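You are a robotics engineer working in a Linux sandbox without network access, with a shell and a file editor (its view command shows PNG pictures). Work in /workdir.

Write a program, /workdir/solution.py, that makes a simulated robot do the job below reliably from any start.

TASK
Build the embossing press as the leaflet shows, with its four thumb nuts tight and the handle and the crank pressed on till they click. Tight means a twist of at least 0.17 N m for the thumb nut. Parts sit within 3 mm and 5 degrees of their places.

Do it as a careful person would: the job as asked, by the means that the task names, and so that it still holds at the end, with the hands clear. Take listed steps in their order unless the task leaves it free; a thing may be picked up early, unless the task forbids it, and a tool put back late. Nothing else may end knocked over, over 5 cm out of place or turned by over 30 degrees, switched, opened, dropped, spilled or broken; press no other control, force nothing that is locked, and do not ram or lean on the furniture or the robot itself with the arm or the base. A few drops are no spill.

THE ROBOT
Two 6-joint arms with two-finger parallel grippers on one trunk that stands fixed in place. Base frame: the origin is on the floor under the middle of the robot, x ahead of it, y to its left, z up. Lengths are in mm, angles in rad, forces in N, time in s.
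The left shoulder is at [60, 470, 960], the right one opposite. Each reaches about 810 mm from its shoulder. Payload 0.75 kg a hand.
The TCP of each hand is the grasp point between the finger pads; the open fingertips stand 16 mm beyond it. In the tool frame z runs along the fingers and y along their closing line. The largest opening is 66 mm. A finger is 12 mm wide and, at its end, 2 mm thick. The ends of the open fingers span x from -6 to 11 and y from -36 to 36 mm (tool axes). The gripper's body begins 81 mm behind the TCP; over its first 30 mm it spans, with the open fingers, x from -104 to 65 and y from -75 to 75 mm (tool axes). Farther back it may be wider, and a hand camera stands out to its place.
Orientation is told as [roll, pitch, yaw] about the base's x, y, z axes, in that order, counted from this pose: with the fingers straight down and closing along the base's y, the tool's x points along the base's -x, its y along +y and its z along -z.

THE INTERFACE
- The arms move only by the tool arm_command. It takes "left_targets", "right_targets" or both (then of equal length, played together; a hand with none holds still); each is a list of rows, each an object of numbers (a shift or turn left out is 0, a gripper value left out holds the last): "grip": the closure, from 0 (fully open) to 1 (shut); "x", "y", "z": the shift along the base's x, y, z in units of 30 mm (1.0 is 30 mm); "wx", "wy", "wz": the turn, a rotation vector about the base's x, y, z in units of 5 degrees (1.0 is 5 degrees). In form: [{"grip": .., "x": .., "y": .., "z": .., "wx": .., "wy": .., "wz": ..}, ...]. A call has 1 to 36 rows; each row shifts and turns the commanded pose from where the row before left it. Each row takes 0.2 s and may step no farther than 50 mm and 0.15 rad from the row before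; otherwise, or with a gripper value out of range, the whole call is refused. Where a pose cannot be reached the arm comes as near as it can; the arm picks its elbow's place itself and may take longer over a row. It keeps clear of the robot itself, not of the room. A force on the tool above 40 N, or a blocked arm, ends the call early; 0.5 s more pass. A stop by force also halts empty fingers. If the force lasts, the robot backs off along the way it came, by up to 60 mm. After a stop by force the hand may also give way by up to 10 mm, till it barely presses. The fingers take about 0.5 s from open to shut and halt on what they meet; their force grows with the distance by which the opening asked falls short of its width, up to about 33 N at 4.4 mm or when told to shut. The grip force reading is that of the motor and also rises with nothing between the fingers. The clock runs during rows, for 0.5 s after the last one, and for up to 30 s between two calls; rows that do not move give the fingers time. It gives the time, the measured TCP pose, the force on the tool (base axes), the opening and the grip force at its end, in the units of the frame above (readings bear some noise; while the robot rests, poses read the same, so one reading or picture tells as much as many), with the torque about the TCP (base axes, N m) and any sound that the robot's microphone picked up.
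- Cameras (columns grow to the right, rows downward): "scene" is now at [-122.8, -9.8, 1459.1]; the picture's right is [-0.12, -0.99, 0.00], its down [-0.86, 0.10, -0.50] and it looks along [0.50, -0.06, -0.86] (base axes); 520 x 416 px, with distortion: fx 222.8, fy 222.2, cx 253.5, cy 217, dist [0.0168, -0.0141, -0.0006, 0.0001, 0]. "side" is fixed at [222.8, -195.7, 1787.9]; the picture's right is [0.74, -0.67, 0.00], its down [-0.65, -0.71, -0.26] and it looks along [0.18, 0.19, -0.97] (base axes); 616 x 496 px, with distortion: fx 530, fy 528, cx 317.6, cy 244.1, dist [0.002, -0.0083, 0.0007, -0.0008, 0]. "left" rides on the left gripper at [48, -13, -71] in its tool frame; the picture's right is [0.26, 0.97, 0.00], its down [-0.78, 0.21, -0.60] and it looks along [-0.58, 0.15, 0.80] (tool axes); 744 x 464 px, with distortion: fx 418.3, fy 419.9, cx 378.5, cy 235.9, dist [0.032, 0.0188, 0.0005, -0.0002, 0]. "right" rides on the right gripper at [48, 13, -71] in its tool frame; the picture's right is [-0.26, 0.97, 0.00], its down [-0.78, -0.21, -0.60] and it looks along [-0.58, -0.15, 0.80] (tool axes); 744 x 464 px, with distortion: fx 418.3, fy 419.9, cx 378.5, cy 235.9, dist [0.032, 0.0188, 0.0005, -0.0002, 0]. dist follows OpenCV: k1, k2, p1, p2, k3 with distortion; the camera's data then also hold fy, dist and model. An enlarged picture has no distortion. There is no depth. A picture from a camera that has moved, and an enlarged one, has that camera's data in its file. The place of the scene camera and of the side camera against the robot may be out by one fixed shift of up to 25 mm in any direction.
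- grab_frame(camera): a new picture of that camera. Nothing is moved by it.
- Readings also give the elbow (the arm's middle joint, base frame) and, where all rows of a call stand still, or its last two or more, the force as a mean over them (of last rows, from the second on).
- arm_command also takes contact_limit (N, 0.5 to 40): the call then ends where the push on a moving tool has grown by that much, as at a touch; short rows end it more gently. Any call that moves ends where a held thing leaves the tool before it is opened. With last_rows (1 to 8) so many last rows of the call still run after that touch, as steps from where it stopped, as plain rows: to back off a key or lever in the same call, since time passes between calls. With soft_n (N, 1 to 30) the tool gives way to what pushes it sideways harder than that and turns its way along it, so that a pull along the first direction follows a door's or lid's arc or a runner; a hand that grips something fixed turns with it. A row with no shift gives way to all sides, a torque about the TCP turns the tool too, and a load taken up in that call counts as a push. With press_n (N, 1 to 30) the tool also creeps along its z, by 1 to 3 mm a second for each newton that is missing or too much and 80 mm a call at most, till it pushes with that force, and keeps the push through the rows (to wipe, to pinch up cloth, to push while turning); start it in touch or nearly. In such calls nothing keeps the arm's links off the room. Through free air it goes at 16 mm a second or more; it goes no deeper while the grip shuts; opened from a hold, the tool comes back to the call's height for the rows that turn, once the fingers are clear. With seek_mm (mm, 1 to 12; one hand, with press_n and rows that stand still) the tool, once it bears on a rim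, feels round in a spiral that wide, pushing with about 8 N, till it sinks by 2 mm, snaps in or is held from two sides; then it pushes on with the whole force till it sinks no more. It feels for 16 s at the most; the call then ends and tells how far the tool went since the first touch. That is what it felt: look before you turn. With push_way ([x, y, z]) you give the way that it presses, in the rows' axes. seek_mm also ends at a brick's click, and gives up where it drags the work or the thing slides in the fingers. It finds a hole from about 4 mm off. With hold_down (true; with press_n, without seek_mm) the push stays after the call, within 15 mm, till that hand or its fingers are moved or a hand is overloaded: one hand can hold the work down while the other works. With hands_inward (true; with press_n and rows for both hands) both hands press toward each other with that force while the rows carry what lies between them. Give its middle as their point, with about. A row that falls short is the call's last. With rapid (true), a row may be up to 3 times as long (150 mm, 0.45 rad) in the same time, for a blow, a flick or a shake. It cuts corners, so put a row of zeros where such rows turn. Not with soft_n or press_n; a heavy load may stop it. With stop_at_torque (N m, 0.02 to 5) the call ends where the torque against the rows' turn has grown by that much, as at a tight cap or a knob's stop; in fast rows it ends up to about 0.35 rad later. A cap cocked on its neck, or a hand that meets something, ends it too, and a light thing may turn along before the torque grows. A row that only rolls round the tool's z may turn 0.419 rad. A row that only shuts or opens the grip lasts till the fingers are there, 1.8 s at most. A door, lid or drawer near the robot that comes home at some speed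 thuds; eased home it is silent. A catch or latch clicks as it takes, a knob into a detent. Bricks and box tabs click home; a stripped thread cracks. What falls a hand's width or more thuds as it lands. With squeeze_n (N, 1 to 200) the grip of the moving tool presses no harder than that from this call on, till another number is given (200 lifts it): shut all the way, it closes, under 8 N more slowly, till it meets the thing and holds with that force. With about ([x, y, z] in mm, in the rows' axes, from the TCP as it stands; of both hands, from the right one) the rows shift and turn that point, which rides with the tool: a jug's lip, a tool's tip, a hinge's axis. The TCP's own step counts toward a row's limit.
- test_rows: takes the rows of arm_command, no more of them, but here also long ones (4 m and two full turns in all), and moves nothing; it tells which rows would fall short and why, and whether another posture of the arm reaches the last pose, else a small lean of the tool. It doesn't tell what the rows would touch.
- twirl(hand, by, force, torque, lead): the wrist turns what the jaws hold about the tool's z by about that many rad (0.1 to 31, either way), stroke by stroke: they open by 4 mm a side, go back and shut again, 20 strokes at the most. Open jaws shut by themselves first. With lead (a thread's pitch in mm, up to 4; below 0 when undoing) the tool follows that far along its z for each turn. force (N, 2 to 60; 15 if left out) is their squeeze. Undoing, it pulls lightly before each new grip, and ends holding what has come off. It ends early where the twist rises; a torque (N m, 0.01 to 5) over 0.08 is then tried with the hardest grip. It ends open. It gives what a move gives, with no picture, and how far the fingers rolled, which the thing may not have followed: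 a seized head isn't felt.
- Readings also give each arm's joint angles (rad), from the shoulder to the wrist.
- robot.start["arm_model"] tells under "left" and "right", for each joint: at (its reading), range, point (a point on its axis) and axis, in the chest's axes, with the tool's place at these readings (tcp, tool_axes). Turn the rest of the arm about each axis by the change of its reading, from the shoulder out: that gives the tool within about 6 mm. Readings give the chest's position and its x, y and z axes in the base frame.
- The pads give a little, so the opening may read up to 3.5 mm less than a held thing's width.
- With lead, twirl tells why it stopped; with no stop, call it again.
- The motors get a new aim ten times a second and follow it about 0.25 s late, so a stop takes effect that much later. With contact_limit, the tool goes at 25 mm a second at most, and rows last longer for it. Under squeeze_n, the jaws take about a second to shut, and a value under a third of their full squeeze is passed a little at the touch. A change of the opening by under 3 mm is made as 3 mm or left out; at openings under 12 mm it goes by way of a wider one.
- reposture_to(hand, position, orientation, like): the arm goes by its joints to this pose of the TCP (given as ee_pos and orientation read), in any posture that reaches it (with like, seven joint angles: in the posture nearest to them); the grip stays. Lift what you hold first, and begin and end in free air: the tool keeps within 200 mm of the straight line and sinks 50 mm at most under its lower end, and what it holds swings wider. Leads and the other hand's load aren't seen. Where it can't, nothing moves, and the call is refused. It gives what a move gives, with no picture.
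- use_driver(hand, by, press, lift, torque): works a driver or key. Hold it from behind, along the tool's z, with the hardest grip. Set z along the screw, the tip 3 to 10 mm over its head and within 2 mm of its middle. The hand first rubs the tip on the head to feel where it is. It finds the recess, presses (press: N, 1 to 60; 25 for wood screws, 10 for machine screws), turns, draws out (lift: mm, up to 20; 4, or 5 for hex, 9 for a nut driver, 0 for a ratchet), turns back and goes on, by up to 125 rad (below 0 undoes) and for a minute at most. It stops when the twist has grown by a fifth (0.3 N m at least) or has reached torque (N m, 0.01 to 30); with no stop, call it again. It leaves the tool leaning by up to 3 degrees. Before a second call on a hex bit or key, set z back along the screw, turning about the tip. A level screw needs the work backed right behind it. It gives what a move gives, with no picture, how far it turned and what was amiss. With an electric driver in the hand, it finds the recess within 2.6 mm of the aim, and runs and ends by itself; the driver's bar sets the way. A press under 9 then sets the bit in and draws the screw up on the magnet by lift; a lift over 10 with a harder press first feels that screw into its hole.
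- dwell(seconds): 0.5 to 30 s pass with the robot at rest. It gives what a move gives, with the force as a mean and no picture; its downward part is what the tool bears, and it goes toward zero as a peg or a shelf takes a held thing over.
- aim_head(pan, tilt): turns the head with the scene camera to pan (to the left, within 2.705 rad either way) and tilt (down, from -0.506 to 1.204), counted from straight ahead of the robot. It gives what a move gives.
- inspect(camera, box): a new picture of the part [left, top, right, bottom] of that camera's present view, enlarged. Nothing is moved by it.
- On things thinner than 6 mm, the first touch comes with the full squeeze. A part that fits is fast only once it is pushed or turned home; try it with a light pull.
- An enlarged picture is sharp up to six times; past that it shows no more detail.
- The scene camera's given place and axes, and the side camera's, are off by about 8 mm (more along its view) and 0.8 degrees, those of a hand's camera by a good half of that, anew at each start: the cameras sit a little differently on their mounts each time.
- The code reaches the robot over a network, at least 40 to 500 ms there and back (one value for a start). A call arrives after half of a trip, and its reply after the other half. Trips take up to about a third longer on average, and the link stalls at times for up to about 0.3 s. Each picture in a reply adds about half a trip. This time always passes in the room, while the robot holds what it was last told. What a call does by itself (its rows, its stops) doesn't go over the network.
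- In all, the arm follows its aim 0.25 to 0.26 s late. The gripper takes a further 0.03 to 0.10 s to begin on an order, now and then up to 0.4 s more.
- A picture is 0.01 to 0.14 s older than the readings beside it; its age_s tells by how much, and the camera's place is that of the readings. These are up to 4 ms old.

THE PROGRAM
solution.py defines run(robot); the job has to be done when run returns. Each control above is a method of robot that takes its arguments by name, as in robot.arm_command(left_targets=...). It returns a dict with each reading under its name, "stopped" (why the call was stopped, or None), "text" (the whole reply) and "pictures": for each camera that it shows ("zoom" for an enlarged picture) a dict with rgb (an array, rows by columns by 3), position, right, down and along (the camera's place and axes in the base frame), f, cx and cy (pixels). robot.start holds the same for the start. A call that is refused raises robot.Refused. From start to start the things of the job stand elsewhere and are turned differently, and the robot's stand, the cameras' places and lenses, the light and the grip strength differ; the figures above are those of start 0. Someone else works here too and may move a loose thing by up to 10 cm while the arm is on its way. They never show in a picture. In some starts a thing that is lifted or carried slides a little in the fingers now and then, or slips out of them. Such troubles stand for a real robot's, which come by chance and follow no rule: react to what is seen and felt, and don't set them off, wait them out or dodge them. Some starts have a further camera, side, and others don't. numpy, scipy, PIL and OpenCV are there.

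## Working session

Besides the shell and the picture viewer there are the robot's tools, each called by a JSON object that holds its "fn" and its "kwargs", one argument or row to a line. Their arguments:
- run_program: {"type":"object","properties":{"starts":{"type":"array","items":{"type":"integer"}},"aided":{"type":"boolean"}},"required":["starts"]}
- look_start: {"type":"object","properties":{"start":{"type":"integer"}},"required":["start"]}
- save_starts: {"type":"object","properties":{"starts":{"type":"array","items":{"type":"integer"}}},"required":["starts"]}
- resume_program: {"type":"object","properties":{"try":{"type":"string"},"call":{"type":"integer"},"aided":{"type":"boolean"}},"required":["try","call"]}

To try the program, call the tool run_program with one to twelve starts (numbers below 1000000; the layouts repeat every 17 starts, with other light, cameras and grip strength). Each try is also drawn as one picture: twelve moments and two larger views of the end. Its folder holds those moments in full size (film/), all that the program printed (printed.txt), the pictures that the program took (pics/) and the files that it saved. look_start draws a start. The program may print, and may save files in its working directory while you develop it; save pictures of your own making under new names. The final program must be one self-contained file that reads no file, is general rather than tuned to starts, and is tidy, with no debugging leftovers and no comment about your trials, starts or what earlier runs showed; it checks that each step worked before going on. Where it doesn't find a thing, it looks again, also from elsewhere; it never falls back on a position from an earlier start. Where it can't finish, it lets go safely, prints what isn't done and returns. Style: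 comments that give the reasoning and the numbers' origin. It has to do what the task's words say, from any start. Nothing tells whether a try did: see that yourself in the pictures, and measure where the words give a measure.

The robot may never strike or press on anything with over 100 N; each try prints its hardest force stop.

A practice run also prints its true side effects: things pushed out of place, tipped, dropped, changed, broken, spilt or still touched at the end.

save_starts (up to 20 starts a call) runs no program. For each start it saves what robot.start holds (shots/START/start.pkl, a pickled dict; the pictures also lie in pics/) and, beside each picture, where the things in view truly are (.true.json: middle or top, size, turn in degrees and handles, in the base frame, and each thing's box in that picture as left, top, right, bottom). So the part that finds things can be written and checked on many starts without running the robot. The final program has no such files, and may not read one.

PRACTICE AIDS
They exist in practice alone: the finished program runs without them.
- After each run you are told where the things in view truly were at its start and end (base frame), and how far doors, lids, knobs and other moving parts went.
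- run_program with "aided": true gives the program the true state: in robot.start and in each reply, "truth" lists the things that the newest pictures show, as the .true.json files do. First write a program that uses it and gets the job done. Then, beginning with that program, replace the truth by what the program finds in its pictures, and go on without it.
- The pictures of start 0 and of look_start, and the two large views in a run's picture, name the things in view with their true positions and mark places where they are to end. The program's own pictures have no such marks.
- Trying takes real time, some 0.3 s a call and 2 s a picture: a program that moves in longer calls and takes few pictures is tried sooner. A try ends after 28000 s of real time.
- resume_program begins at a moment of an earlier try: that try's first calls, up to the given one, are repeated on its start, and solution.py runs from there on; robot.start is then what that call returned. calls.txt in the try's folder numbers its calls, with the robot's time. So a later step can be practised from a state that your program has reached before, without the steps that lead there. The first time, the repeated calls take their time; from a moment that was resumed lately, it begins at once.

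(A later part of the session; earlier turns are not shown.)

```bash
cd /workdir; cat src/i_plan.py src/g_sight.py
```

```text
# ----------------------------------------------------------------------------------------------
# Moving about without touching anything, and finding places to look from.
# ----------------------------------------------------------------------------------------------

# The robot's own deck, its shoulders with the upper arms over them, and the wall on the right.
ROOM = [box((-200, 185), (-700, 700), (500, 835), "black", pitch=60),
        *[rod(Z, (60, side * 470, 0), (750, 1200), 65, "black", pitch=20) for side in SIDES],
        box((-200, 1000), (-900, -625), (500, 1600), "white", pitch=60)]
# A hand as a few balls (middle and radius), which is enough to keep the two arms apart.
HAND_BALLS = np.array([(3, 0, -10, 38), (0, 0, -55, 60), (0, 45, -100, 50), (0, -45, -100, 50), (-70, 0, -110, 55),
                       (45, 0, -90, 45), (0, 0, -160, 55)], float)
NUDGED, SHOVED = spread(0.4, 0.02, 0.02, 0.25), spread(3, 0.05, 0.05, 2.5)     # of a thing that stands level
NOWHERE = -1e4 * Z      # where a missing part is kept, out of everything's way


def cloud(solids, every=1):
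    """Balls (middle and radius) along the solids' edges and the rods' axes."""
    clouds = [solid.edges[::every, [0, 1, 2, 12]] for solid in solids]
    for solid, dots in zip(solids, clouds):
        if len(dots) and dots[-1, 3] > 3:       # so that they don't bulge out of a rod's ends
            dots[:, 3] = np.clip(depth_in([solid], dots[:, :3]), 0, dots[:, 3])
    return np.concatenate(clouds)


def gap(solids, T, points):
    """The least distance (negative: overlap) between solids at pose T and a cloud, up to 25 mm."""
    local, least = apply(inv(T), points[:, :3]), 25.0
    for solid in solids:
        near = ((local > solid.corners.min(0) - 40) & (local < solid.corners.max(0) + 40)).all(1)
        if near.any():
            least = min(least, (-depth_in([solid], local[near]) - points[near, 3]).min())
    return least


class Obstacles:
    def __init__(self, solids):
        self.solids, self.points = solids, cloud(solids, 2)
        self.lows, self.highs = (np.array([end(s.corners, 0) for s in solids]) for end in (np.min, np.max))

    def clearance(self, movers, T):
        """How near the movers, given in the axes of T, come to these solids or the table."""
        points = cloud(movers, 2)
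        points[:, :3] = apply(T, points[:, :3])
        low, high = points[:, :3].min(0) - 40, points[:, :3].max(0) + 40
        near = itertools.compress(self.solids, ((self.highs > low) & (self.lows < high)).all(1))
        return min(apply(T, corners_of(movers))[:, 2].min() - TABLE, gap(near, np.eye(4), points),
                   gap(movers, T, self.points[((self.points[:, :3] > low) & (self.points[:, :3] < high)).all(1)]))


def balls(arm, q):
    T, joints, _ = arm.chain.links(q + arm.zeros)
    limbs = np.r_[np.linspace(joints[1], joints[2], 5), np.linspace(joints[2], joints[4], 7)]
    return np.r_[np.c_[apply(T, HAND_BALLS[:, :3]), HAND_BALLS[:, 3]], np.c_[limbs, np.full(len(limbs), 55)]]


def apart(first, second):
    return (norm(first[:, None, :3] - second[:, :3]) - first[:, None, 3] - second[:, 3]).min()


def backed(T, distance):
    return T @ pose(-Z * distance)


def lean_of(T):
    return np.arccos(np.clip(-T[..., 2, 2], -1, 1))


def inward(arm, T):
    return unit((arm.chain.shoulder - apply(T, arm.chain.wrist_in_tool)) * (1, 1, 0))


def within_reach(arm, T):
    """The pose, moved toward the shoulder or away from it as far as is needed to reach it."""
    poses = np.array([shifted(T, inward(arm, T) * d) for d in sorted(range(-100, 200, 10), key=abs)])
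    return poses[np.argmax(arm.postures(poses)[1] > 0.02)]


def strain(q, room):
    """A cost for postures in which fine moves are poor: near an end, with the forearm rolled over or the wrist bent back."""
    cramped = 10 * np.maximum(0.3 - room, 0) + 40 * np.maximum(0.15 - room, 0)
    return np.where(room > 0.025, cramped + 2 * np.maximum(np.abs(q[..., 3]) - 1.6, 0) + 2 * (q[..., 4] < 0), np.inf)


def sweep(arm, start, end):
    """Postures that go by the joints from one posture to another, at some 170 mm a second."""
    far = norm(arm.chain.pose(end)[:3, 3] - arm.chain.pose(start)[:3, 3])
    return list(np.linspace(start, end, int(max(far / 35, np.abs(end - start).max() / 0.13)) + 2))


class Mover(Survey):
    vouched = None      # the part that has just been found again

    def obstacles(self, *but):
        return Obstacles([s for part in self.parts if part not in (self.table, *but) for s in part.body] + ROOM)

    def route(self, arm, goal, opening):
        """The clearest way to the goal, and by how many mm it lacks room: direct if that is free,
        else rising first and coming down at the end, else also drawing in toward the shoulder."""
        movers = fingers(opening) + PALM + (placed(arm.held.solids, arm.held.local) if arm.held else [])
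        obstacles, others = self.obstacles(arm.held), balls(arm.other, arm.other.q)

        def room(q):
            return min(obstacles.clearance(movers, arm.pose_at(q)), apart(balls(arm, q), others))

        last = arm.postures(goal)[0]
        ends = [(arm.T[:3, 3], room(arm.q) - 1.5), (goal[:3, 3], room(last) - 1.5)]
        low, high = sorted((arm.T[2, 3], goal[2, 3]))
        best = (np.inf, None)

        def way_out(q, height, pull):
            T, path = arm.pose_at(q), [q]
            over = within_reach(arm, shifted(T, Z * (height - T[2, 3]))) if T[2, 3] < height else T
            inner = within_reach(arm, shifted(over, pull * inward(arm, over)))
            for start, end in ((T, over), (over, inner)):       # through a straight wrist, only the joints' way leads
                if norm(start[:3, 3] - end[:3, 3]) > 1 and arm.reaches(end, 0):
                    path += arm.line(path[-1], end, pitch=22) or sweep(arm, path[-1], arm.postures(end)[0])
            return path

        for pull, height in itertools.product((0, 120, 240), (low, high + 25, high + 70, high + 120, high + 190)):
            up, down = way_out(arm.q, height, pull), way_out(last, height, pull)
            path, lack = up[1:-1] + sweep(arm, up[-1], down[-1]) + down[::-1], 0
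            # A moving arm trails and cuts corners, so it wants 18 mm of room except near the two ends.
            for q in path:
                place = arm.pose_at(q)[:3, 3]
                lack = max(lack, min(18, *(slack + 0.15 * norm(place - end) for end, slack in ends)) - room(q))
                if lack >= best[0]:
                    break
            else:
                best = (lack, path)
            if lack == 0:
                break
        return best

    def travel(self, arm, goal, opening=None):
        """Bring the tool to a pose through free air; the other arm makes way if need be."""
        if not arm.reaches(goal, 0.0):
            raise NoWay(f"the {arm.name} arm doesn't reach")
        other, widest = arm.other, max(arm.opening, opening or 0)
        if apart(balls(arm, arm.postures(goal)[0]), balls(other, other.q)) < 15:
            self.park(other)
        lack, path = self.route(arm, goal, widest)
        if lack > 6 and not other.busy and self.base is not None:
            arm.busy, was_busy = True, arm.busy
            with suppress(NoWay):
                self.park(other)
            arm.busy = was_busy
            lack, path = self.route(arm, goal, widest)
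        if lack > 13:
            raise NoWay(f"the {arm.name} arm has no free way")
        arm.follow(path, opening)
        if not arm.aligned:
            arm.align()

    def park(self, arm):
        """Beside the head camera's view of the table, and high above all that is on it."""
        goal = pose((315, arm.side * 400, 1080), DOWN)
        if arm.busy:
            raise NoWay("the arms are in each other's way")
        if arm.miss(goal) > 20:
            self.travel(arm, goal)

    def eye_poses(self, arm, point):
        """Tool poses all round from which the hand's camera looks at the point between its open fingers."""
        rolls = np.array([turn(Z * roll * DEG) @ turn(-X * 0.15) @ inv(arm.camera.local) for roll in range(0, 360, 15)])
        for distance, elevation, azimuth in itertools.product((260, 320, 400), (22, 34, 48), range(0, 360, 15)):
            along = rot(Z * azimuth * DEG) @ rot(Y * elevation * DEG) @ X
            right = unit(np.cross(along, Z))
            poses = pose(point - distance * along, np.c_[right, np.cross(along, right), along]) @ rolls
            costs = strain(*arm.postures(poses)) + 2 * lean_of(poses)
            if costs.min() < 2.6:
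                yield poses[costs.argmin()]

    def watch(self, arm, point, things, facing, shun, anew):
        """Put the hand's camera where it sees most of the things, along the facing direction and across the
        other hand's line of sight (anew: also across its own), and clear of the other arm's coming postures."""
        other, camera = arm.other, arm.camera
        obstacles, hand = self.obstacles(), fingers(WIDEST) + PALM
        others = np.concatenate([balls(other, q) for q in (other.q, *shun)])
        scored = []
        for T in self.eye_poses(arm, point):
            q = arm.postures(T)[0]
            if T[2, 3] < TABLE + 60 or apart(balls(arm, q), others) < 30 or obstacles.clearance(hand, T) < 20:
                continue
            lens = Pinhole(T @ camera.local, camera.f, camera.centre, camera.size)
            sight = unit(point - lens.eye)
            score = (0.6 * abs(sight @ facing) - 0.5 * abs(sight @ unit(point - other.camera.T[:3, 3])) + 0.4 * sight[2]
                     - 3 * anew * (sight @ unit(point - camera.T[:3, 3])) ** 2
                     - 0.04 * np.abs(q - arm.q).max() - norm(point - lens.eye) / 600)
            scored.append((score, T, lens))
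        working = other.pose_at(shun[0])
        blinds = placed(fingers(other.opening) + PALM, working)
        screens = [blinds + [s for part in self.parts if part is not thing and part.kind not in GROUND for s in part.body]
                   for thing in things]
        things = [Thing(t.kind, working @ t.local) if t.holder is other else t for t in things]

        def worth(score, _, lens):
            shares = [len(Outline(lens, t.solids, t.T, near_sight(lens, s, t.corners), 10 ** 6).points) / len(cloud(t.solids))
                      for t, s in zip(things, screens)]
            return score + 2.5 * np.mean(np.sqrt(shares))

        for _, goal, _ in sorted(sorted(scored, key=lambda s: -s[0])[:30], key=lambda s: -worth(*s)):
            with suppress(NoWay):
                return self.travel(arm, goal, WIDEST)
        raise NoWay(f"the {arm.name} hand finds no place to look from")

    def look_down(self, arm, point, distance, roll=0.0, lean=0.0):
        """Put the hand's camera over the point, the hand leaning no more than its reach asks."""
        outward = point - arm.chain.shoulder
        obstacles = self.obstacles()
        for angle in np.arange(lean, 1.2, 0.1):
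            T = pose(axes=rot(Z * np.arctan2(outward[1], outward[0])) @ rot(-Y * angle) @ DOWN @ rot(Z * roll))
            T = shifted(T, point - apply(T @ arm.camera.local, distance * unit((0, -0.15, 1))))
            if arm.reaches(T, 0.15) and obstacles.clearance(fingers(WIDEST) + PALM, T) > 20:
                return self.travel(arm, T, WIDEST)
        raise NoWay(f"the {arm.name} hand finds no place to look from")

    def tiles(self):
        """The workplace in three overlapping pictures of about 1 mm a pixel."""
        return [self.head.look(np.array([(500, y + side * 285, TABLE) for side in SIDES])) for y in (270, -50, -370)]

    def survey(self):
        """Calibrate the hands' cameras, and find everything with the head's."""
        for arm in self.arms:       # the fingers' outlines against the bright wall tell where the camera sits
            arm.align()
            self.travel(arm, pose((520, arm.side * 330, 1180), rot(-1.1 * Y) @ DOWN))
            for opening in (WIDEST, 20):
                arm.grip(opening)
                arm.fingers.solids = fingers(arm.opening)
                self.see([arm.camera.look()], arm.fingers)
            arm.grip(WIDEST)
            self.park(arm)
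        self.robot.aim_head(pan=0.0, tilt=0.9)
        picture = self.robot.grab_frame(camera="scene")["pictures"]["scene"]
        self.head = self.belief.add(Camera(self.robot, "scene", picture, camera_pose(picture)), spread(14, 16, 0.6, 0.6))
        tiles, wide = self.tiles(), self.head.look(np.r_[WORKPLACE, WORKPLACE[2:] + Z * 300])
        for views in (tiles[1:2], tiles, [wide]):
            self.take_stock(views, {"base": 1})
        if not self.parts:
            raise Trouble("the base isn't in sight")
        self.base = self.parts[0]
        self.furniture(tiles, wide)
        for views, rests in ((tiles[::2], 1), (tiles, 5)):
            self.take_stock(views, KIT, rests)
        for kind, count in KIT.items():     # what is hidden now is looked for when its turn comes
            for _ in range(count - len(self.of_kind(kind))):
                self.new_part(kind, shifted(self.trays[0].T, NOWHERE)).lost = True

    def calibrate(self):
        """Views of the base from several postures tell the joints' zero errors."""
        self.find_lost("base")
        for arm in self.arms:
            for roll, lean in ((0, 0), (1.2, 0.3), (-1.2, 0)):
                self.look_down(arm, apply(self.base.T, Z * 30), 290, roll, lean)
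                self.check_base(arm)
            self.park(arm)

    def check_base(self, arm, *moves):
        if not self.see([arm.camera.look()], self.base, *moves):
            self.lose(self.base)

    def lose(self, part):
        part.lost = True
        raise Trouble(f"the {part.kind} isn't where it should be")

    def refind(self, part):
        """Look for a part that isn't where it was thought to be: round that place, then all over
        the table, then with the hands' cameras behind the press and the trays' tall parts."""
        for arm in self.arms:
            self.park(arm)
        was = np.r_[part.middle[:2], TABLE + 20]
        if not (part.middle[2] > TABLE and self.glance(self.head, part, NUDGED)):
            self.belief.put(part, pose(was + NOWHERE), np.eye(6))
            found = next((f for views in self.searching_views(was) for f in self.best_found(views, part.kind, 1, 5, part)), None)
            if found is None:
                raise Trouble(f"the {part.kind} is nowhere to be seen")
            self.adopt(part, *found)
        part.lost, self.vouched = False, part

    def searching_views(self, place):
        yield [self.head.look(place[None], 130)]
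        yield self.tiles()
        behind = [apply(tray_.T, (70, side * 70, 20)) for tray_ in self.trays for side in SIDES]
        for point in (place, np.r_[self.base.T[:2, 3] + (110, 0), TABLE], *behind):
            arm = min(self.arms, key=lambda a: norm(a.chain.shoulder - point) + 1000 * (a.held is not None))
            with suppress(Trouble):
                self.look_down(arm, point, 360)
                yield [arm.camera.look()]

    def find_lost(self, kind):
        for part in self.parts:
            if part.lost and part.kind in ("base", kind):
                self.refind(part)


# ----------------------------------------------------------------------------------------------
# Looking at things.
# ----------------------------------------------------------------------------------------------

TABLE = 740.0       # heights count from the table's top; a different stand shows as an error of the arms
STILL = np.zeros((6, 6))
GROUND = ("table", "tray", "small parts' tray")
# A right fit finds about 90 % of a part's edges, and one on wood grain or on a neighbour up to 68 %.
# It takes 73 % to believe that a part has moved: less if its shape is less plain, more if little of it shows.
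CONVINCING = {"base": 0.62, "brass roller": 0.66, "guard": 0.68, "steel roller": 0.7, "crank": 0.7, "fingers": 0.55,
              "table": 0.55, "leaflet": 0.35}


class Camera(Thing):
    def __init__(self, robot, name, picture, local, holder=None):
        super().__init__(name, local, holder)
        self.robot = robot
        self.f, self.centre = picture["f"], np.array([picture["cx"], picture["cy"]])
        self.size = np.array(picture["rgb"].shape[1::-1])

    def look(self, points=None, margin=6.0):
        """An enlarged picture that holds the points with a margin (mm), or else the whole view."""
        low, high = np.zeros(2), self.size
        if points is not None:
            local = apply(inv(self.T), points)
            depth = np.maximum(local[:, 2:], 20)
            low = np.clip(self.centre + self.f * ((local[:, :2] - margin) / depth).min(0), 0, self.size)
            high = np.clip(self.centre + self.f * ((local[:, :2] + margin) / depth).max(0), 0, self.size)
        extent = self.size * np.clip(((high - low) / self.size).max(), 1 / 6, 1)    # sharp up to six times
        corner = np.clip((low + high - extent) / 2, 0, self.size - extent)
        reply = self.robot.inspect(camera=self.kind, box=[int(v) for v in np.r_[corner, corner + extent]])
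        view = View(reply["pictures"]["zoom"], self.T)
        view.camera = self
        return view


def near_sight(view, solids, corners):
    """Those solids that come near the line of sight to a shape with these corners."""
    middle = corners.mean(0)
    reach = norm(corners - middle).max() + 15
    sight = np.linspace(view.eye, middle, 40)
    return [s for s in solids if norm(sight - s.middle).min() < reach + s.reach]


class Sight:
    """The robot's arms and cameras, and the parts that it knows of."""

    def __init__(self, robot):
        self.robot, self.belief, self.parts = robot, Belief(), []
        self.arms = [Arm(robot, name, self.belief) for name in ("left", "right")]
        for arm, arm.other in zip(self.arms, self.arms[::-1]):
            picture = robot.start["pictures"][arm.name]
            mount = inv(arm.T) @ camera_pose(picture)
            arm.camera = self.belief.add(Camera(robot, arm.name, picture, mount, arm), spread(5, 5, 0.7, 0.7))
            arm.fingers = self.belief.add(Thing("fingers", np.eye(4), arm), spread(0.05, 0.05, 0.05, 0.05))

    def in_front(self, view, thing):
        """All that is known and could hide the thing from this view's camera."""
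        solids = [s for arm in self.arms if thing is not arm.fingers for s in placed(fingers(arm.opening), arm.T)]
        solids += [s for arm in self.arms if view.camera is not arm.camera for s in placed(PALM, arm.T)]
        solids += [s for part in self.parts if part is not thing and part.kind not in GROUND for s in part.body]
        return [s for s in solids if (s.middle - view.eye) @ view.T[:3, 2] > 15]

    def screens(self, view, thing):
        return near_sight(view, self.in_front(view, thing), thing.corners)

    def fit(self, view, thing):
        view.T = view.camera.T
        return locate(view, thing.solids, thing.T, self.belief.doubt(thing, view.camera), self.screens(view, thing))

    def glance(self, camera, thing, *moves):
        return self.see([camera.look(thing.corners, 15)], thing, *moves)

    def see(self, views, thing, *moves, mover=None):
        """Find the thing near where it should be, and learn from that. Tells whether it is there.

        The moves are covariances of ever larger shifts that it (or the mover that carries it) may
        have made. The next one is tried unless every view that shows enough of it fits well, and
        the outcome that the views together support best is kept.
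        """
        before = after = self.belief.state()
        best, convincing = 0.0, CONVINCING.get(thing.kind, 0.73)
        for move, order in itertools.product(moves or [STILL], itertools.permutations(views)):
            self.belief.restore(before)
            self.belief.unsettle(mover or thing, move)
            expected, support, content = thing.corners, 0.0, True
            for view in order:
                fit = self.fit(view, thing)
                is_far = norm(apply(fit.T, corners_of(thing.solids)) - expected).max() > 3
                if fit.quality > (convincing + 0.15 * (len(fit.hits) < 70) if is_far else min(convincing, 0.57)):
                    self.belief.learn(thing, view.camera, fit)
                    support += fit.quality
                content &= fit.quality > convincing + 0.08 or len(fit.hits) < 40
            if support > best + 0.05:
                best, after = support, self.belief.state()
            if content:
                break
        self.belief.restore(after)
        return best > 0
```

```bash
cd /workdir; cat src/l_fit.py src/m_job.py
```

```text
# ----------------------------------------------------------------------------------------------
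# Fitting a part. The fits have about 0.7 mm of play, so both hands' cameras watch: the holding
# hand's from behind the part, the other's from the side.
# ----------------------------------------------------------------------------------------------

OVERTRAVEL = 3.0        # the arm gives about 1 mm a newton, so this is a light push
# Turns in which a part may also go in: a roller in any, and a feed plate as far as its pins' play allows.
ROLLS = [turn(X * angle * DEG) for angle in (0, -20, 20, -40, 40, -60, 60)]
ENTRIES = {"steel roller": ROLLS, "brass roller": ROLLS,
           "feed plate": [half @ turn(X * angle * DEG) for half in HALF_TURNS for angle in (0, -4, 4)]}

# Long parts rock in the fingers when one end snags, this far from their middle, so the arm doesn't feel it.
ROCKING = {"steel roller": 54, "brass roller": 54, "bridge": STUD_X}


class Seat:
    """Where a part belongs: at an offset from one guide, or midway between two. It comes in against
    the way, meets the guides at the entry height, hugs one side of them if told to, and is let go
    short of home, by up to the slack more."""

    def __init__(self, kind, guides, offset, entry, short=0.0, slack=2.8, way=Z, facing=ORIGIN, hug=ORIGIN):
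        self.kind, self.guides, self.offset, self.entry = kind, guides, np.array(offset, float), entry
        self.short, self.slack, self.way, self.facing, self.hug = short, slack, way, facing, hug
        self.part, self.snaps = None, kind in ("handle", "crank")

    def at(self, height):
        mouths = np.array([apply(guide.T, self.offset + self.way * self.entry) for guide in self.guides])
        along = mouths[-1] - mouths[0] + 1e-3 * self.guides[0].T[:3, 0]
        return flat_pose(*mouths.mean(0), np.arctan2(along[1], along[0])) @ pose(self.way * (height - self.entry))

    @property
    def outward(self):
        return self.at(0)[:3, :3] @ self.way

    @property
    def hover(self):
        """A height at which the part is clear of the whole press."""
        bottom = apply(self.at(0), corners_of(SHAPES[self.kind]))[:, 2].min()
        return 14 + (TABLE + STUD_TOP - bottom if self.way is Z else self.entry + 6)

    @property
    def height(self):
        return (self.part.T - self.at(0))[:3, 3] @ self.outward

    @property
    def aside(self):
        return norm(np.cross((self.part.T - self.at(0))[:3, 3], self.outward))

    @property
    def tilt(self):
        if "roller" in self.kind:
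            return abs(self.part.T[2, 0])
        return np.arccos(min(self.part.T[:3, :3] @ self.way @ self.outward, 1))

    @property
    def lagging_end(self):
        """The height of the part's higher end."""
        return self.height + ROCKING.get(self.kind, 0) * self.tilt

    @property
    def is_guided(self):
        return self.height < self.entry - (6 if self.kind in ROCKING or self.snaps else 2.5)

    def astray(self, T):
        """How far the part's holes and guiding edges, some way out from its middle, are beside those of pose T."""
        keys = 0.7 * corners_of(self.part.solids) * (1 - self.way) * (self.way is Z)
        return norm(np.cross(apply(T, keys) - apply(self.part.T, keys), self.outward)).max()


class Fitter(Bench):
    def study(self, arm, seat, *moves):
        """Look at the seat and its part with both hands' cameras. Tells whether the part was seen."""
        landmarks = [part for part in self.parts if part.holder is self.base and part.kind in ("frame", "bridge")]
        marks = [mark for mark in dict.fromkeys([self.base, *landmarks, *seat.guides]) if mark is not seat.part]
        for mark in marks:
            self.belief.unsettle(mark, NUDGED / (4 if mark in (self.base, *seat.guides) else 16))
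        self.belief.unsettle(seat.part, moves[0])
        region = np.r_[seat.part.corners, apply(seat.at(seat.entry / 2), corners_of(seat.part.solids))]
        views, anchored = [arm.other.camera.look(region, 25), arm.camera.look(region, 35)], False
        for mark in marks:
            anchored |= self.see(views, mark, *[STILL, SHOVED][:2 - anchored], mover=self.base)
        if not anchored:
            self.check_base(arm.other, STILL, SHOVED)
        return self.see(views, seat.part, STILL, *moves[1:])

    def stand_by(self, arm, seat, tools, anew=False):
        """Bring the other hand's camera to bear on the seat, clear of the poses that this arm will take."""
        arm.busy = True
        self.watch(arm.other, seat.at(seat.entry)[:3, 3], [seat.part, *seat.guides],
                   seat.at(0)[:3, :3] @ seat.facing, arm.postures(np.array(tools))[0], anew)
        arm.busy = False

    def insert(self, arm, seat, turned):
        part, beside = seat.part, ORIGIN
        axes, end = seat.at(0)[:3, :3], seat.short or -OVERTRAVEL
        # A push from below bends the arm away from its shoulder. That slides a part off the near rim
        # into its guides, but wedges it on their far side; so it is led along the near side.
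        near = unit(apply(inv(seat.at(0)), arm.chain.shoulder) * (1, 1, 0)) * seat.way[2]

        def goal(height, sway=ORIGIN):
            lead = seat.hug + 1.2 * near * Y if height < seat.entry - 8 else 0.7 * near
            return seat.at(height) @ pose(beside + lead + sway) @ turned @ inv(part.local)

        def wiggle(top, force):
            """Go down criss-cross through the middle, so that the part slips off an edge that it stands on."""
            ways = np.array([rot(seat.way * 2.7 * (row // 2)) @ Y for row in range(18)] + [ORIGIN])
            tools = [goal(height, 1.5 * way) for height, way in zip(np.linspace(top, max(top - 6, end), 19), ways)]
            arm.play(arm.postures(np.array(tools), arm.q)[0], free=False, push=force * ways @ axes.T)

        def astray(height):
            return seat.astray(goal(height) @ part.local)

        def look():
            if not self.study(arm, seat, *SLIPS):
                raise Trouble(f"the {part.kind} doesn't show in the fingers")

        def centre(height, within):
            """Each move ends about 0.6 mm off at random, so it is repeated till one ends well."""
            for _ in range(6 if height > seat.entry else 2):
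                arm.slide(goal(height), pitch=5)
                if astray(height) < within and arm.miss(goal(height)) < 0.8 + within:
                    break

        def stand_by(anew):
            self.stand_by(arm, seat, [goal(seat.entry), goal(0), backed(goal(0), 60)], anew)
            look()

        self.travel(arm, goal(seat.hover))
        stand_by(anew=False)
        if hand_room(self.obstacles(part), goal(seat.short), arm.opening + 2) < -4:
            raise Trouble(f"the {part.kind} has slid in the fingers")
        if seat.hover > seat.entry + 20:
            centre(seat.hover - 6, 1.5)
            centre(seat.entry + 8, 1.5)
            look()
        height, riddles = seat.entry + 3.5, 0
        for attempt in range(12):
            if attempt % 2 and seat.is_guided:
                wiggle(seat.height, force=2.5)      # the arm is too soft sideways to overcome the friction otherwise
            else:
                if attempt:
                    arm.slide(shifted(arm.T, 3.5 * seat.outward), pitch=2.5, free=False)
                if attempt in (4, 8):       # one camera judges poorly how far away things are
                    stand_by(anew=True)
                centre(height, 0.6)
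                look()
                if astray(height) > 0.8 and height > seat.entry:
                    centre(height, 0.6)
                if attempt % 2:
                    wiggle(height - 2, force=0)
            # A snag shows as a lag of the arm. Further in, rubbing adds to that, and a stretched arm lags by itself.
            for height in np.r_[np.arange(height - 9, end + 2, -12), end]:
                arm.slide(goal(height), pitch=2.5, free=False, push=axes @ seat.hug * (height == end))
                if part.kind in ROCKING and height > seat.entry - 10:
                    look()
                if seat.lagging_end > height + (3 if seat.height > seat.entry - 4 else 6.5) + attempt / 3:
                    break
            look()
            drops_home = attempt > 1 and not seat.snaps and seat.is_guided and seat.lagging_end < 7.5
            if seat.height < seat.short + seat.slack or drops_home:
                return
            # If it snags although it looks centred, the pictures mislead: feel round in a widening spiral.
            riddles += astray(height) < 1.1
            beside = rot(seat.way * 2.4 * riddles) @ Y * 0.55 * np.sqrt(max(riddles - 1, 0))
            height = seat.height + 3.5
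        raise Trouble(f"the {part.kind} doesn't go in")

    def sits(self, arm, seat, *moves):
        """Whether the part, which has been let go at its seat, is in it."""
        if not self.study(arm, seat, *moves):
            self.lose(seat.part)
        highest, steepest = (seat.entry - 1.5, 8 * DEG) if seat.snaps else (1.5, 4 * DEG)
        return -8 < seat.height < highest and seat.tilt < steepest and seat.aside < 2.5

    def mount(self, seat):
        """Bring a part into its seat, from wherever an earlier attempt has left it."""
        self.find_lost("base")
        if seat.part and seat.part.holder not in self.arms and seat.aside < 10:
            arm = min(self.arms, key=lambda a: norm(a.chain.shoulder - seat.at(0)[:3, 3]))
            if seat.part.holder is not self.base:       # it fell right over its seat
                self.belief.put(seat.part, seat.at(0), NUDGED, self.base)
            seat.part.lost = False
            self.look_down(arm, seat.part.middle, 220, self.chance.uniform(-1, 1))
            self.stand_by(arm, seat, [arm.T])
            with suppress(Trouble):
                if self.sits(arm, seat, SLIPS[0], spread(1, 4, 5, 3), spread(4, seat.entry / 2, 10, 8)):
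                    return
        self.find_lost(seat.kind)
        parts = [arm.held for arm in self.arms if arm.held] or [seat.part]
        if parts == [None]:
            parts = [part for part in self.of_kind(seat.kind) if part.holder is None]
        likes = ENTRIES.get(seat.kind) or LIKE.get(seat.kind, [np.eye(4)])
        goals = [Halt(seat.at(seat.short) @ like, seat.outward * (seat.hover - seat.short), spare=2) for like in likes]
        arm, halt = self.fetch(parts, goals)
        seat.part = arm.held
        self.insert(arm, seat, likes[goals.index(halt)])
        self.belief.put(seat.part, seat.at(seat.height * seat.snaps), spread(0.6, 0.2, 0.3, 0.8), self.base)
        self.let_go(arm)
        if not self.sits(arm, seat, SLIPS[0] * 9 * seat.snaps, spread(1, 4, 5, 3)):
            raise Trouble(f"the {seat.kind} doesn't sit")

    def recover(self):
        """After a setback: take the strain off, note a part that has fallen, and draw the hands clear."""
        for arm in self.arms:
            part, has_turned = arm.held, arm.grip_changed
            arm.busy, arm.width = False, arm.opening
            if part and arm.opening < 4:
                self.belief.put(part, part.T, SHOVED)
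                part.lost, arm.held = True, None
            with suppress(Trouble):
                arm.relax()
                if arm.held:
                    on_shaft = part.kind == "crank" and norm(apply(inv(self.base.T), part.T[:3, 3]) - (92, 0, 44)) < 12
                    self.lift(arm, self.base.T[:3, 0] if on_shaft else Z)
                    if has_turned or not self.glance(arm.camera, part, *SLIPS):
                        self.set_aside(arm)
                elif arm.opening < WIDEST - 5:
                    self.let_go(arm)
        if self.base and not any(arm.held for arm in self.arms):
            self.base.lost = True       # close views may have been matched to a press that has moved

    def persist(self, step, *arguments):
        for self.setbacks in range(8):
            with suppress(Trouble):
                return step(*arguments)
            self.recover()
        return step(*arguments)


# ----------------------------------------------------------------------------------------------
# The job.
# ----------------------------------------------------------------------------------------------

BRIDGE_TOP, THREAD_START, LEAD = 97.0, 102.7, 1.0      # a nut slides down to the thread, then takes 5.7 turns
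NUT_DOWN = BRIDGE_TOP - THREAD_START
TIGHT = 0.27            # N m over the twist of a running nut: the task's 0.17, and the reading's error twice
RUNNING_SQUEEZE = 15    # N; the fingers slip round a nut at about 0.2 N m with it
NUT_STEP = 7.5 * DEG
WRIST_ON_AXIS = -1.0    # degrees of lean that put the wrist over the pads, so that only the last joint turns


def pokes(opening, yaws):
    """Tool poses with the fingertips on a face whose normal is z; leaning, their lower corner is at its origin."""
    return [Grasp(ORIGIN, opening, yaw, lean, cost=abs(lean) / 4, pad=np.array([PAD[0] - np.clip(lean / 2, -5, 5), 0, TIP]))
            for yaw in yaws for lean in range(-50, 51, 5)]


class Job(Fitter):
    def stroke(self, seat):
        """The arm that can turn a nut furthest at one go, and its tool's poses for that in the seat's axes."""
        turns = np.array([turn(-Z * NUT_STEP * k) for k in range(96)])
        obstacles, strokes = self.obstacles(seat.part), []
        for arm, lean in itertools.product(self.arms, (WRIST_ON_AXIS, -8, 8, -16, 16, -24, 24, -32, 32, -40, 40)):
            tools = turns @ Grasp((0, 0, 8 + abs(lean) / 25), 0, 0, lean).T
            q, room = arm.postures(np.array([seat.at(-6), seat.at(30)])[:, None] @ tools)
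            good = (room.min(0) > 0.15) & (np.abs(np.diff(q[0], axis=0, prepend=q[0, :1])).max(1) < 0.5)
            for k in np.flatnonzero(good):
                good[k] = hand_room(obstacles, seat.at(-5) @ tools[k], 33) > 0.5
            for run in np.split(np.arange(96), np.flatnonzero(~good)):
                if len(run) > 8:
                    strokes.append((len(run) - abs(lean) / 2 + 4 * self.setbacks * self.chance.random(), arm, tools[run[1:]]))
        if not strokes:
            raise Trouble("no arm can turn the nut")
        return max(strokes, key=lambda stroke: stroke[0])[1:]

    def screw_down(self, seat):
        """Run the nut down with a light grip till it stops, then turn it on in small steps with the
        full grip till the wrist's torque shows that it is tight."""
        if self.setbacks:
            self.mount(seat)
        nut, (arm, tools) = seat.part, self.stroke(seat)
        self.travel(arm, within_reach(arm, self.standoff(arm, seat.at(seat.height) @ tools[0])), WIDEST)
        self.stand_by(arm, seat, seat.at(0) @ tools[::4])
        self.sits(arm, seat, SLIPS[0])
        running, snug = [0, 0], seat.height < NUT_DOWN + 0.5
        for _ in range(6 + int(400 / len(tools))):
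            start = seat.at(max(seat.height, NUT_DOWN))
            arm.slide(start @ tools[0], pitch=5, opening=35)
            arm.settle(start @ tools[0], 0.8)
            arm.grip(0, FULL_SQUEEZE if snug else RUNNING_SQUEEZE)
            if not 20 < arm.opening < 26:
                raise Trouble("the fingers missed the nut")
            angles = np.arange(1, 20) * 2 * DEG if snug else np.arange(2, len(tools), 2) * NUT_STEP
            stroke = start @ np.array([flat_pose(0, 0, -LEAD * a / (2 * np.pi), -a) for a in (0, *angles)]) @ tools[0]
            path = arm.postures(stroke[1:], arm.q)[0]
            width, proving, tight = arm.opening, snug, False
            is_near = seat.height - LEAD * angles[-1] / (2 * np.pi) < NUT_DOWN + 0.6
            for piece in np.array_split(np.arange(len(path)), len(path) if proving else is_near * len(path) // 3 + 1):
                arm.play(path[piece], free=False, rapid=True)
                running += [arm.twist][:len(running) < 10]
                twist = arm.twist - np.clip(np.median(running), -0.05, 0.1)
                tight, snug = proving and twist > TIGHT, twist > 0.1 or arm.opening > width + 0.6
                if tight or (snug and not proving) or arm.opening < 20:
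                    break
            arm.relax()
            arm.grip(35)
            height = max(seat.height - LEAD * angles[piece[-1]] / (2 * np.pi), NUT_DOWN)
            nut.local = shifted(nut.local, Z * (height - seat.height))
            snug |= height == NUT_DOWN and not proving
            if tight:
                self.let_go(arm)
                self.sits(arm, seat, SLIPS[0], spread(0.2, 3, 1, 1))
                if seat.height < NUT_DOWN + 1.5:
                    return
                raise Trouble("the nut binds before it is down")
            # The open fingers swing back above the nut, where they can catch neither on it nor on the bridge.
            back = pose(16 * Z) @ stroke[piece[-1] + 1::-1]
            arm.play(arm.postures(np.r_[back[:1], back[:1], back[:-1:1 + 5 * proving], back[-1:]], arm.q)[0], rapid=True)
            if not self.glance(arm.other.camera, self.base, NUDGED, SHOVED):
                self.lose(self.base)
        raise Trouble("the nut doesn't get tight")

    def poke_for(self, arms, face, grasps, shun=()):
        """The best arm and pose to press on a face with, clear of the given balls."""
        obstacles, off = self.obstacles(), face @ pose(4 * Z)
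        costs = self.holding_costs(np.array([face, face @ pose(25 * Z)]), np.array([g.T for g in grasps]), self.liking(grasps))
        for side, index in zip(*np.unravel_index(np.argsort(costs, axis=None), costs.shape)):
            arm, grasp = self.arms[side], grasps[index]
            if (arm in arms and costs[side, index] < np.inf and hand_room(obstacles, off @ grasp.T, grasp.width) > 2.5
                    and all(apart(balls(arm, arm.postures(face @ grasp.T)[0]), other) > 20 for other in shun)):
                return arm, grasp
        raise Trouble("no hand can press there")

    def press(self, arm, part, face, grasp, forces):
        """Set the fingertips on a face of the part, and press ever harder till it clicks."""
        self.travel(arm, self.standoff(arm, part.T @ face @ grasp.T), WIDEST)
        views = [arm.camera.look()]
        self.see(views, self.base, NUDGED, SHOVED)
        self.see(views, part, SLIPS[0])
        arm.grip(grasp.width, FULL_SQUEEZE)
        clicks, face = arm.clicks, part.T @ face
        arm.slide(face @ pose(12 * Z) @ grasp.T, pitch=6)
        arm.settle(face @ pose(5 * Z) @ grasp.T, 1)
        arm.slide(face @ pose(-Z) @ grasp.T, pitch=2, free=False)
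        q = arm.postures(face @ pose(-2 * Z) @ grasp.T, arm.q)[0]
        for force in forces:
            if arm.clicks == clicks and norm(arm.force) < 35:       # at 40 N the robot backs off
                arm.play([q], free=False, push=-force * face[:3, 2])

    def ease_off(self, arm):
        arm.relax()
        arm.slide(within_reach(arm, self.standoff(arm, arm.T)), pitch=6, free=False)
        arm.grip(WIDEST)

    def snap_on(self, seat, face, grasps, clicks, bridge):
        """Mount the handle or the crank and press it home. A level push would shift the press, so
        the other hand holds that down meanwhile."""
        def clicked():
            return sum(arm.clicks for arm in self.arms) > clicks

        self.mount(seat)
        if clicked():
            return
        arm, grasp = self.poke_for(self.arms, seat.part.T @ face, grasps)
        other = arm.other
        if seat.way is X:
            top, shun = pose((-15, 0, 8)), [balls(arm, arm.postures(seat.part.T @ face @ grasp.T)[0])]
            self.press(other, bridge, top, self.poke_for([other], bridge.T @ top, pokes(0, range(0, 360, 15)), shun)[1], (8, 15, 22))
            other.busy = True
        self.press(arm, seat.part, face, grasp, range(3, 37, 3))        # the task gives 5 to 25 N
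        self.ease_off(arm)
        if other.busy:
            other.busy = False
            self.ease_off(other)
        self.belief.unsettle(self.base, NUDGED)
        self.belief.unsettle(seat.part, SLIPS[1] / 4)
        if not clicked():
            raise Trouble(f"the {seat.kind} doesn't click")

    def steps(self):
        """The leaflet's steps in their order; each is named before it is done."""
        def mounted(*seats):
            for seat in seats:
                self.persist(self.mount, seat)
            return [seat.part for seat in seats]

        def in_frames(kind, z, short):
            """They hug the outer side, since a roller doesn't fit between two that stand inward.
            Over a roller they are let go short, where the inner finger would meet it."""
            return mounted(*[Seat(kind, [frame], Z * z, FRAME_HEIGHT - z, short, hug=1.8 * side * X)
                             for side, frame in zip(SIDES, frames)])

        def on_base(kind, places, z, top, **options):
            return [Seat(kind, [self.base], (x, y, z), top - z, **options) for x, y in places]

        yield "the base"
        self.survey()
        for step in (self.calibrate, self.clear_bench, self.set_base):
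            self.persist(step)
        yield "the side frames"
        frames = mounted(*on_base("frame", [(a * STUD_X, 0) for a in SIDES], PLATE_TOP, STUD_TOP))
        for roller_, z, short in (("steel roller", SILL, 0), ("brass roller", SILL + BLOCK_HEIGHT, 2.5)):
            yield f"the {roller_} with its blocks"
            mounted(Seat(roller_, in_frames("block", z, short), (-0.5, 0, AXLE), 19, facing=Y))  # its body comes first
        yield "the pads"
        in_frames("pad", SILL + 2 * BLOCK_HEIGHT, short=4)
        yield "the guard and the feed plates"
        mounted(*on_base("guard", [(GUARD_X + 0.5, 0)], PLATE_TOP, PIN_TOP))
        mounted(*on_base("feed plate", [(0, b * FEED_Y) for b in SIDES], PLATE_TOP, PIN_TOP, short=2))
        yield "the bridge"
        bridge, = mounted(*on_base("bridge", [(0, 0)], PLATE_TOP + FRAME_HEIGHT, STUD_TOP))
        yield "the thumb nuts"
        for seat in on_base("nut", [(a * STUD_X, a * b * STUD_Y) for b, a in PAIRS], THREAD_START, STUD_TOP):    # crosswise
            mounted(seat)
            self.persist(self.screw_down, seat)
        yield "the crank"
        self.persist(self.snap_on, Seat("crank", self.of_kind("steel roller"), X * 85, 14, slack=7, way=X, facing=Z),
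                     pose(X * 20.2, rot(Y * np.pi / 2)), pokes(0, range(0, 360, 15)), sum(a.clicks for a in self.arms), bridge)
        yield "the handle"
        self.persist(self.snap_on, Seat("handle", [bridge], Z * 8, 6.5, slack=4),
                     pose(Z * 31), pokes(36, (90, 270)), sum(a.clicks for a in self.arms), bridge)

    def finish(self):
        """Set down what a hand still holds, and take both hands away."""
        self.recover()
        for arm in self.arms:
            with suppress(Trouble):
                if arm.held:
                    obstacles, grip = self.obstacles(arm.held), inv(arm.held.local)
                    spots = self.spots(arm.held) + self.homes[arm.held]
                    self.put_down(arm, max(spots, key=lambda s: arm.reaches(s.poses @ grip) * 50
                                           + hand_room(obstacles, s.T @ grip, arm.opening + 8)).T)
            with suppress(Trouble):
                self.park(arm)


def run(robot):
    job, doing = Job(robot), None
    try:
        for doing in job.steps():
            print("next:", doing)
        print("The press is built.")
    except Trouble as trouble:
        print(f"Not done: {doing} and all that follows in the leaflet, because {trouble}.")
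    finally:
        job.finish()
```

```bash
cd /workdir; cat src/f_arm.py; cat dev/drops.py
```

```text
# ----------------------------------------------------------------------------------------------
# The arms.
# ----------------------------------------------------------------------------------------------

# A joint stops this far (rad) short of its aim, and sags by this much for each mm that its load
# stands out. Both come from comparing aims with readings; the rest is learnt move by move.
FRICTION = np.array([2.7, 13.2, 7.6, 3.0, 3.8, 2.5]) / 1e3
SAG = np.array([0, 4.3, 2.8, 3.0, 1.0, 0]) / 1e5
SCATTER = np.array([1.3, 3.0, 4.5, 2.0, 3.5, 2.5]) / 1e3
STIFFNESS = np.array([50, 265, 190, 55, 37, 9.5]) * 1e3      # N mm a rad, from the joints' lag under load
ROW_UNITS = np.array([30, 30, 30, 5 * DEG, 5 * DEG, 5 * DEG])
WIDEST, FULL_SQUEEZE = 66.0, 200


class Trouble(Exception):
    """A step didn't work out; whoever asked for it may try another way."""


class NoWay(Trouble):
    """A move wasn't begun, for lack of reach or room."""


class Refused(Trouble):
    """The robot didn't take a call."""


class Arm:
    """One arm. Postures q are in the terms of the readings; poses T are true ones.

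    The filter's unknowns are the joints' zero errors, the error of the arm's stand, and the
    rounding of the present readings.
    """

    holder = None

    def __init__(self, robot, name, belief):
        self.robot, self.name, self.belief, self.other = robot, name, belief, None
        self.side = 1 if name == "left" else -1
        self.chain = Chain(robot.start["arm_model"][name], robot.start["chest position"])
        self.zeros, self.rounding, self.stand = np.zeros(6), np.zeros(6), np.eye(4)
        # The task gives 2 to 6 degrees at the tool; pictures show that most of it is in the wrist.
        belief.add(self, np.diag(np.r_[[0.012] * 3, [0.04] * 3, [5] * 3, [0.008] * 3, [0] * 6] ** 2))
        self.q, self.squeeze, self.busy, self.clicks = self.chain.at, None, False, 0
        self.held, self.width = None, 0.0       # the part in the fingers, and their opening on it
        self.read(robot.start)
        self.lose_aim()

    def pose_at(self, q):
        return self.stand @ self.chain.pose(q + self.zeros + self.rounding)

    def postures(self, T, like=None):
        """The postures that put the tool at these poses, and the room that each has."""
        return self.chain.solve(inv(self.stand) @ T, self.zeros + self.rounding, like)

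    def reaches(self, T, room=0.03):
        return self.postures(T)[1].min() > room

    def motion(self, point):
        joints = np.kron(np.eye(2), self.stand[:3, :3]) @ self.chain.jacobian(self.q + self.zeros)
        joints = lever(point - self.T[:3, 3]) @ joints
        return np.c_[joints, lever(point - self.chain.shoulder), joints]

    def correct(self, change):
        self.zeros, self.rounding = self.zeros + change[:6], self.rounding + change[12:]
        shoulder = pose(self.chain.shoulder)
        self.stand = stepped(shoulder, change[6:12]) @ inv(shoulder) @ self.stand
        self.T = self.pose_at(self.q)

    def read(self, reply):
        axes = Rotation.from_euler("xyz", reply[self.name + "_orientation"]).as_matrix() @ DOWN
        q = np.array(reply[self.name + "_joint angles"])[MOVING]
        # The pose is given more finely than the angles, so they are trimmed to it.
        miss = step_between(self.chain.pose(q), pose(reply[self.name + "_ee_pos"], axes))
        q = q + np.clip(np.linalg.lstsq(self.chain.jacobian(q), miss, rcond=None)[0], -0.01, 0.01)
        moved = np.abs(q - self.q)
        if moved.max() > 3e-4:
            # Encoder steps are 1.5 mrad; what the links flex by changes slowly with the posture.
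            self.rounding = np.zeros(6)
            self.belief.forget(self.slot[12:], np.eye(6) * 0.0007 ** 2)
            self.belief.loosen(self.slot[:6], np.eye(6) * 0.0012 ** 2 * min(norm(moved), 1))
        self.q, self.T = q, self.pose_at(q)
        self.opening = reply[self.name + "_gripper_width"]
        self.force = np.array(reply[self.name + "_ft_force"])
        self.twist = np.array(reply[self.name + "_wrist_torque"]) @ -axes[:, 2]
        self.reply = reply

    def sag(self, q):
        T, points, axes = self.chain.links(q)
        loads = np.array([points[4]] * 3 + [T[:3, 3]] * 3)
        return SAG * np.cross(axes, loads - points)[:, 2]

    def lose_aim(self):
        self.aim, self.aligned = self.chain.pose(self.q), False
        self.bias, self.bias_doubt = np.zeros(6), 9 * SCATTER ** 2

    def reposture(self, q):
        aim = self.chain.pose(q + self.sag(q))
        position, angles = aim[:3, 3].round(1), Rotation.from_matrix(aim[:3, :3] @ DOWN).as_euler("xyz").round(3)
        self.call("reposture_to", hand=self.name, position=position.tolist(), orientation=angles.tolist(),
                  like=np.insert(q, 2, 0).tolist())
        self.aim = pose(position, Rotation.from_euler("xyz", angles).as_matrix() @ DOWN)
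        self.bias, self.bias_doubt, self.aligned = np.zeros(6), 4 * SCATTER ** 2, True

    def align(self):
        """Rows count from the commanded pose, which no reading tells; a move by the joints sets it anew."""
        with suppress(Refused):     # too near to things; it then waits for another time
            self.reposture(self.q)

    def call(self, control, **arguments):
        try:
            self.read(getattr(self.robot, control)(**arguments))
        except self.robot.Refused as refusal:
            raise Refused(f"the {self.name} arm refused: {refusal}") from None
        self.other.read(self.reply)
        sounds = " ".join(line for line in self.reply["text"].splitlines() if line.startswith("heard"))
        self.clicks += "click" in sounds or "snap" in sounds
        if self.reply["stopped"]:
            for arm in (self, self.other):      # a stop makes the measured poses the commanded ones
                arm.lose_aim()
            raise Trouble(self.reply["stopped"])
        if self.grip_changed:
            raise Trouble(f"the {self.held.kind} has turned in the fingers or left them")

    @property
    def grip_changed(self):
        return self.held is not None and abs(self.opening - self.width) > 2.5

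    def send(self, aims, opening=None, **options):
        """Play rows that lead through these aims of the joints."""
        rows, reached, aim = [], [], self.aim
        for q in aims:
            whole = step_between(aim, self.chain.pose(q))
            count = int(max(norm(whole[:3]) / 48, norm(whole[3:]) / 0.145) / (3 if "rapid" in options else 1)) + 1
            step = np.r_[np.round(whole[:3] / count, 1), np.round(whole[3:] / count, 4)]    # as the robot rounds
            for _ in range(count):
                aim = stepped(aim, step)
                reached.append(aim)
                rows.append(dict(zip(("x", "y", "z", "wx", "wy", "wz"), (step / ROW_UNITS).tolist())))
        if opening is not None:
            rows[0]["grip"] = float(np.clip(1 - opening / WIDEST, 0, 1))
        for first in range(0, len(rows), 36):
            self.call("arm_command", **{self.name + "_targets": rows[first:first + 36]}, **options)
            self.aim = reached[first:first + 36][-1]

    def play(self, path, free=True, push=ORIGIN, **options):
        """Follow postures, aiming ahead by each joint's friction and by its lag under the push (N).
        A joint that isn't to move is aimed at the middle of its dead band, where friction holds it."""
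        path = np.array([self.q] * 3 + list(path))
        ways = np.clip((path[3:] - path[:-3]) / 0.002, -1, 1)
        ways = np.where(np.abs(path[3:] - path[2:-1]) > 0.002, np.sign(path[3:] - path[2:-1]), ways)
        self.send([q + self.sag(q) + self.bias + way * FRICTION + force @ self.chain.jacobian(q)[:3] / STIFFNESS
                   for q, way, force in zip(path[3:], ways, np.broadcast_to(push, (len(ways), 3)))], **options)
        if free:        # what is left over in free air is the arm's own error
            self.bias_doubt += SCATTER ** 2 * (0.1 + 3 * min(norm(path[-1] - path[0]), 1))
            gain = np.abs(ways[-1]) * self.bias_doubt / (self.bias_doubt + SCATTER ** 2)
            self.bias = np.clip(self.bias + gain * (path[-1] - self.q), -0.03, 0.03)
            self.bias_doubt *= 1 - gain
            self.aligned &= np.abs(self.bias).max() < 0.02      # more than friction explains

    def follow(self, path, opening):
        """Play a long way. Rows don't tell how the forearm is to roll where the wrist passes through
        straight, so that stretch is gone by the joints."""
        wrist = np.array([self.q, *path])[:, 4]
        bent = np.r_[0, np.flatnonzero(np.abs(wrist) > 0.2), len(path)]
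        done = 0
        for before, after in zip(bent, bent[1:]):
            if wrist[before] * wrist[after] < 0:
                self.keep_to(path[done:before] or [self.q], opening)
                done = after - 1
                try:
                    self.reposture(path[done])
                except Refused:
                    self.keep_to(path[before:after], opening)
        self.keep_to(path[done:], opening)

    def keep_to(self, path, opening):
        self.play(path, opening=opening)
        if np.abs(self.q - path[-1]).max() > 0.7:
            self.lose_aim()
            self.align()
            raise Trouble(f"the {self.name} arm has left its way")

    def relax(self):
        self.play([self.q], free=False)

    def line(self, start, goal, pitch=12.0, room=0.0):
        """Postures along the straight way from a posture to a pose, about pitch mm apart; None if out of reach."""
        T = self.pose_at(start)
        whole = step_between(T, goal)
        count = int(max(norm(whole[:3]), 200 * norm(whole[3:])) / pitch) + 1
        path, rooms = self.postures(np.array([stepped(T, whole * i / count) for i in range(count + 1)]), start)
        return list(path[1:]) if rooms[1:].min() > room and np.abs(np.diff(path, axis=0)).max() < 1 else None

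    def slide(self, goal, pitch=12.0, **options):
        path = self.line(self.q, goal, pitch, room=-0.1)
        if path is None:
            raise NoWay(f"the {self.name} arm doesn't reach")
        self.play(path, **options)

    def miss(self, goal):
        """How far off the tool is, in mm; a turn counts as it shows 40 mm from the TCP."""
        step = step_between(self.T, goal)
        return max(norm(step[:3] * (1, 1, 0.7)), 40 * norm(step[3:]))

    def settle(self, goal, within):
        """A stretched arm scatters more, so after three tries ever less is asked."""
        for attempt in range(10):
            if self.miss(goal) < within * max(attempt / 2.5, 1):
                break
            self.slide(goal)

    def grip(self, opening, squeeze=None):
        options = {} if squeeze in (None, self.squeeze) else {"squeeze_n": squeeze}
        self.squeeze = squeeze or self.squeeze
        row = {"grip": float(np.clip(1 - opening / WIDEST, 0, 1))}
        self.call("arm_command", **{self.name + "_targets": [row, row]}, **options)
# X hook for the mock: every kind in every rest at random free places
import copy
KINDS=os.environ['KINDS'].split(','); rng=np.random.default_rng(int(os.environ.get('SEED',0))); tried=set()
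_put=Fitter.mount
def mount(self,seat):
    if seat.kind in KINDS and seat.kind not in tried:
        tried.add(seat.kind)
        for up in RESTS.get(seat.kind,[Z]):
            res=[]
            for k in range(int(os.environ.get('N',4))):
                J,s=copy.deepcopy((self,seat),{id(self.robot):self.robot,id(Z):Z,id(X):X})
                s.part=[p for p in J.of_kind(s.kind) if p.holder is None][0]; ob=J.obstacles(s.part,J.trays[0])
                while True:
                    pl=np.array([rng.uniform(300,620),rng.uniform(-300,400),0.]); T=resting(s.kind,up,pl,rng.uniform(0,7))
                    c=apply(T,corners_of(s.part.solids)); lv,plain=J.ground(c); T=shifted(T,Z*lv)
                    if plain and J.on_table(c).all() and gap(ob.solids,np.eye(4),cloud(placed(s.part.solids,T)))>4: break
                J.belief.put(s.part,T,NUDGED); OUT.clear()
                try: _m(J,s)
                except Trouble as e: OUT.append('!!'+str(e)[:28])
                res.append(' '.join(o for o in OUT if not o.startswith(('>[','REPO'))).replace(s.kind[:3]+':','').replace(' >','>'))
            print(seat.kind,np.array(up).round(1).tolist(),' | '.join(res),flush=True)
        OUT.clear()
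        if tried==set(KINDS): raise SystemExit
    _put(self,seat)
Fitter.mount=mount
Job.snap_on=lambda self,seat,*a:self.mount(seat)
_sh=Hands.shove
def shove(self,p): p.lost=False; _sh(self,p); note('SHOVE%d'%p.lost)
Hands.shove=shove
```

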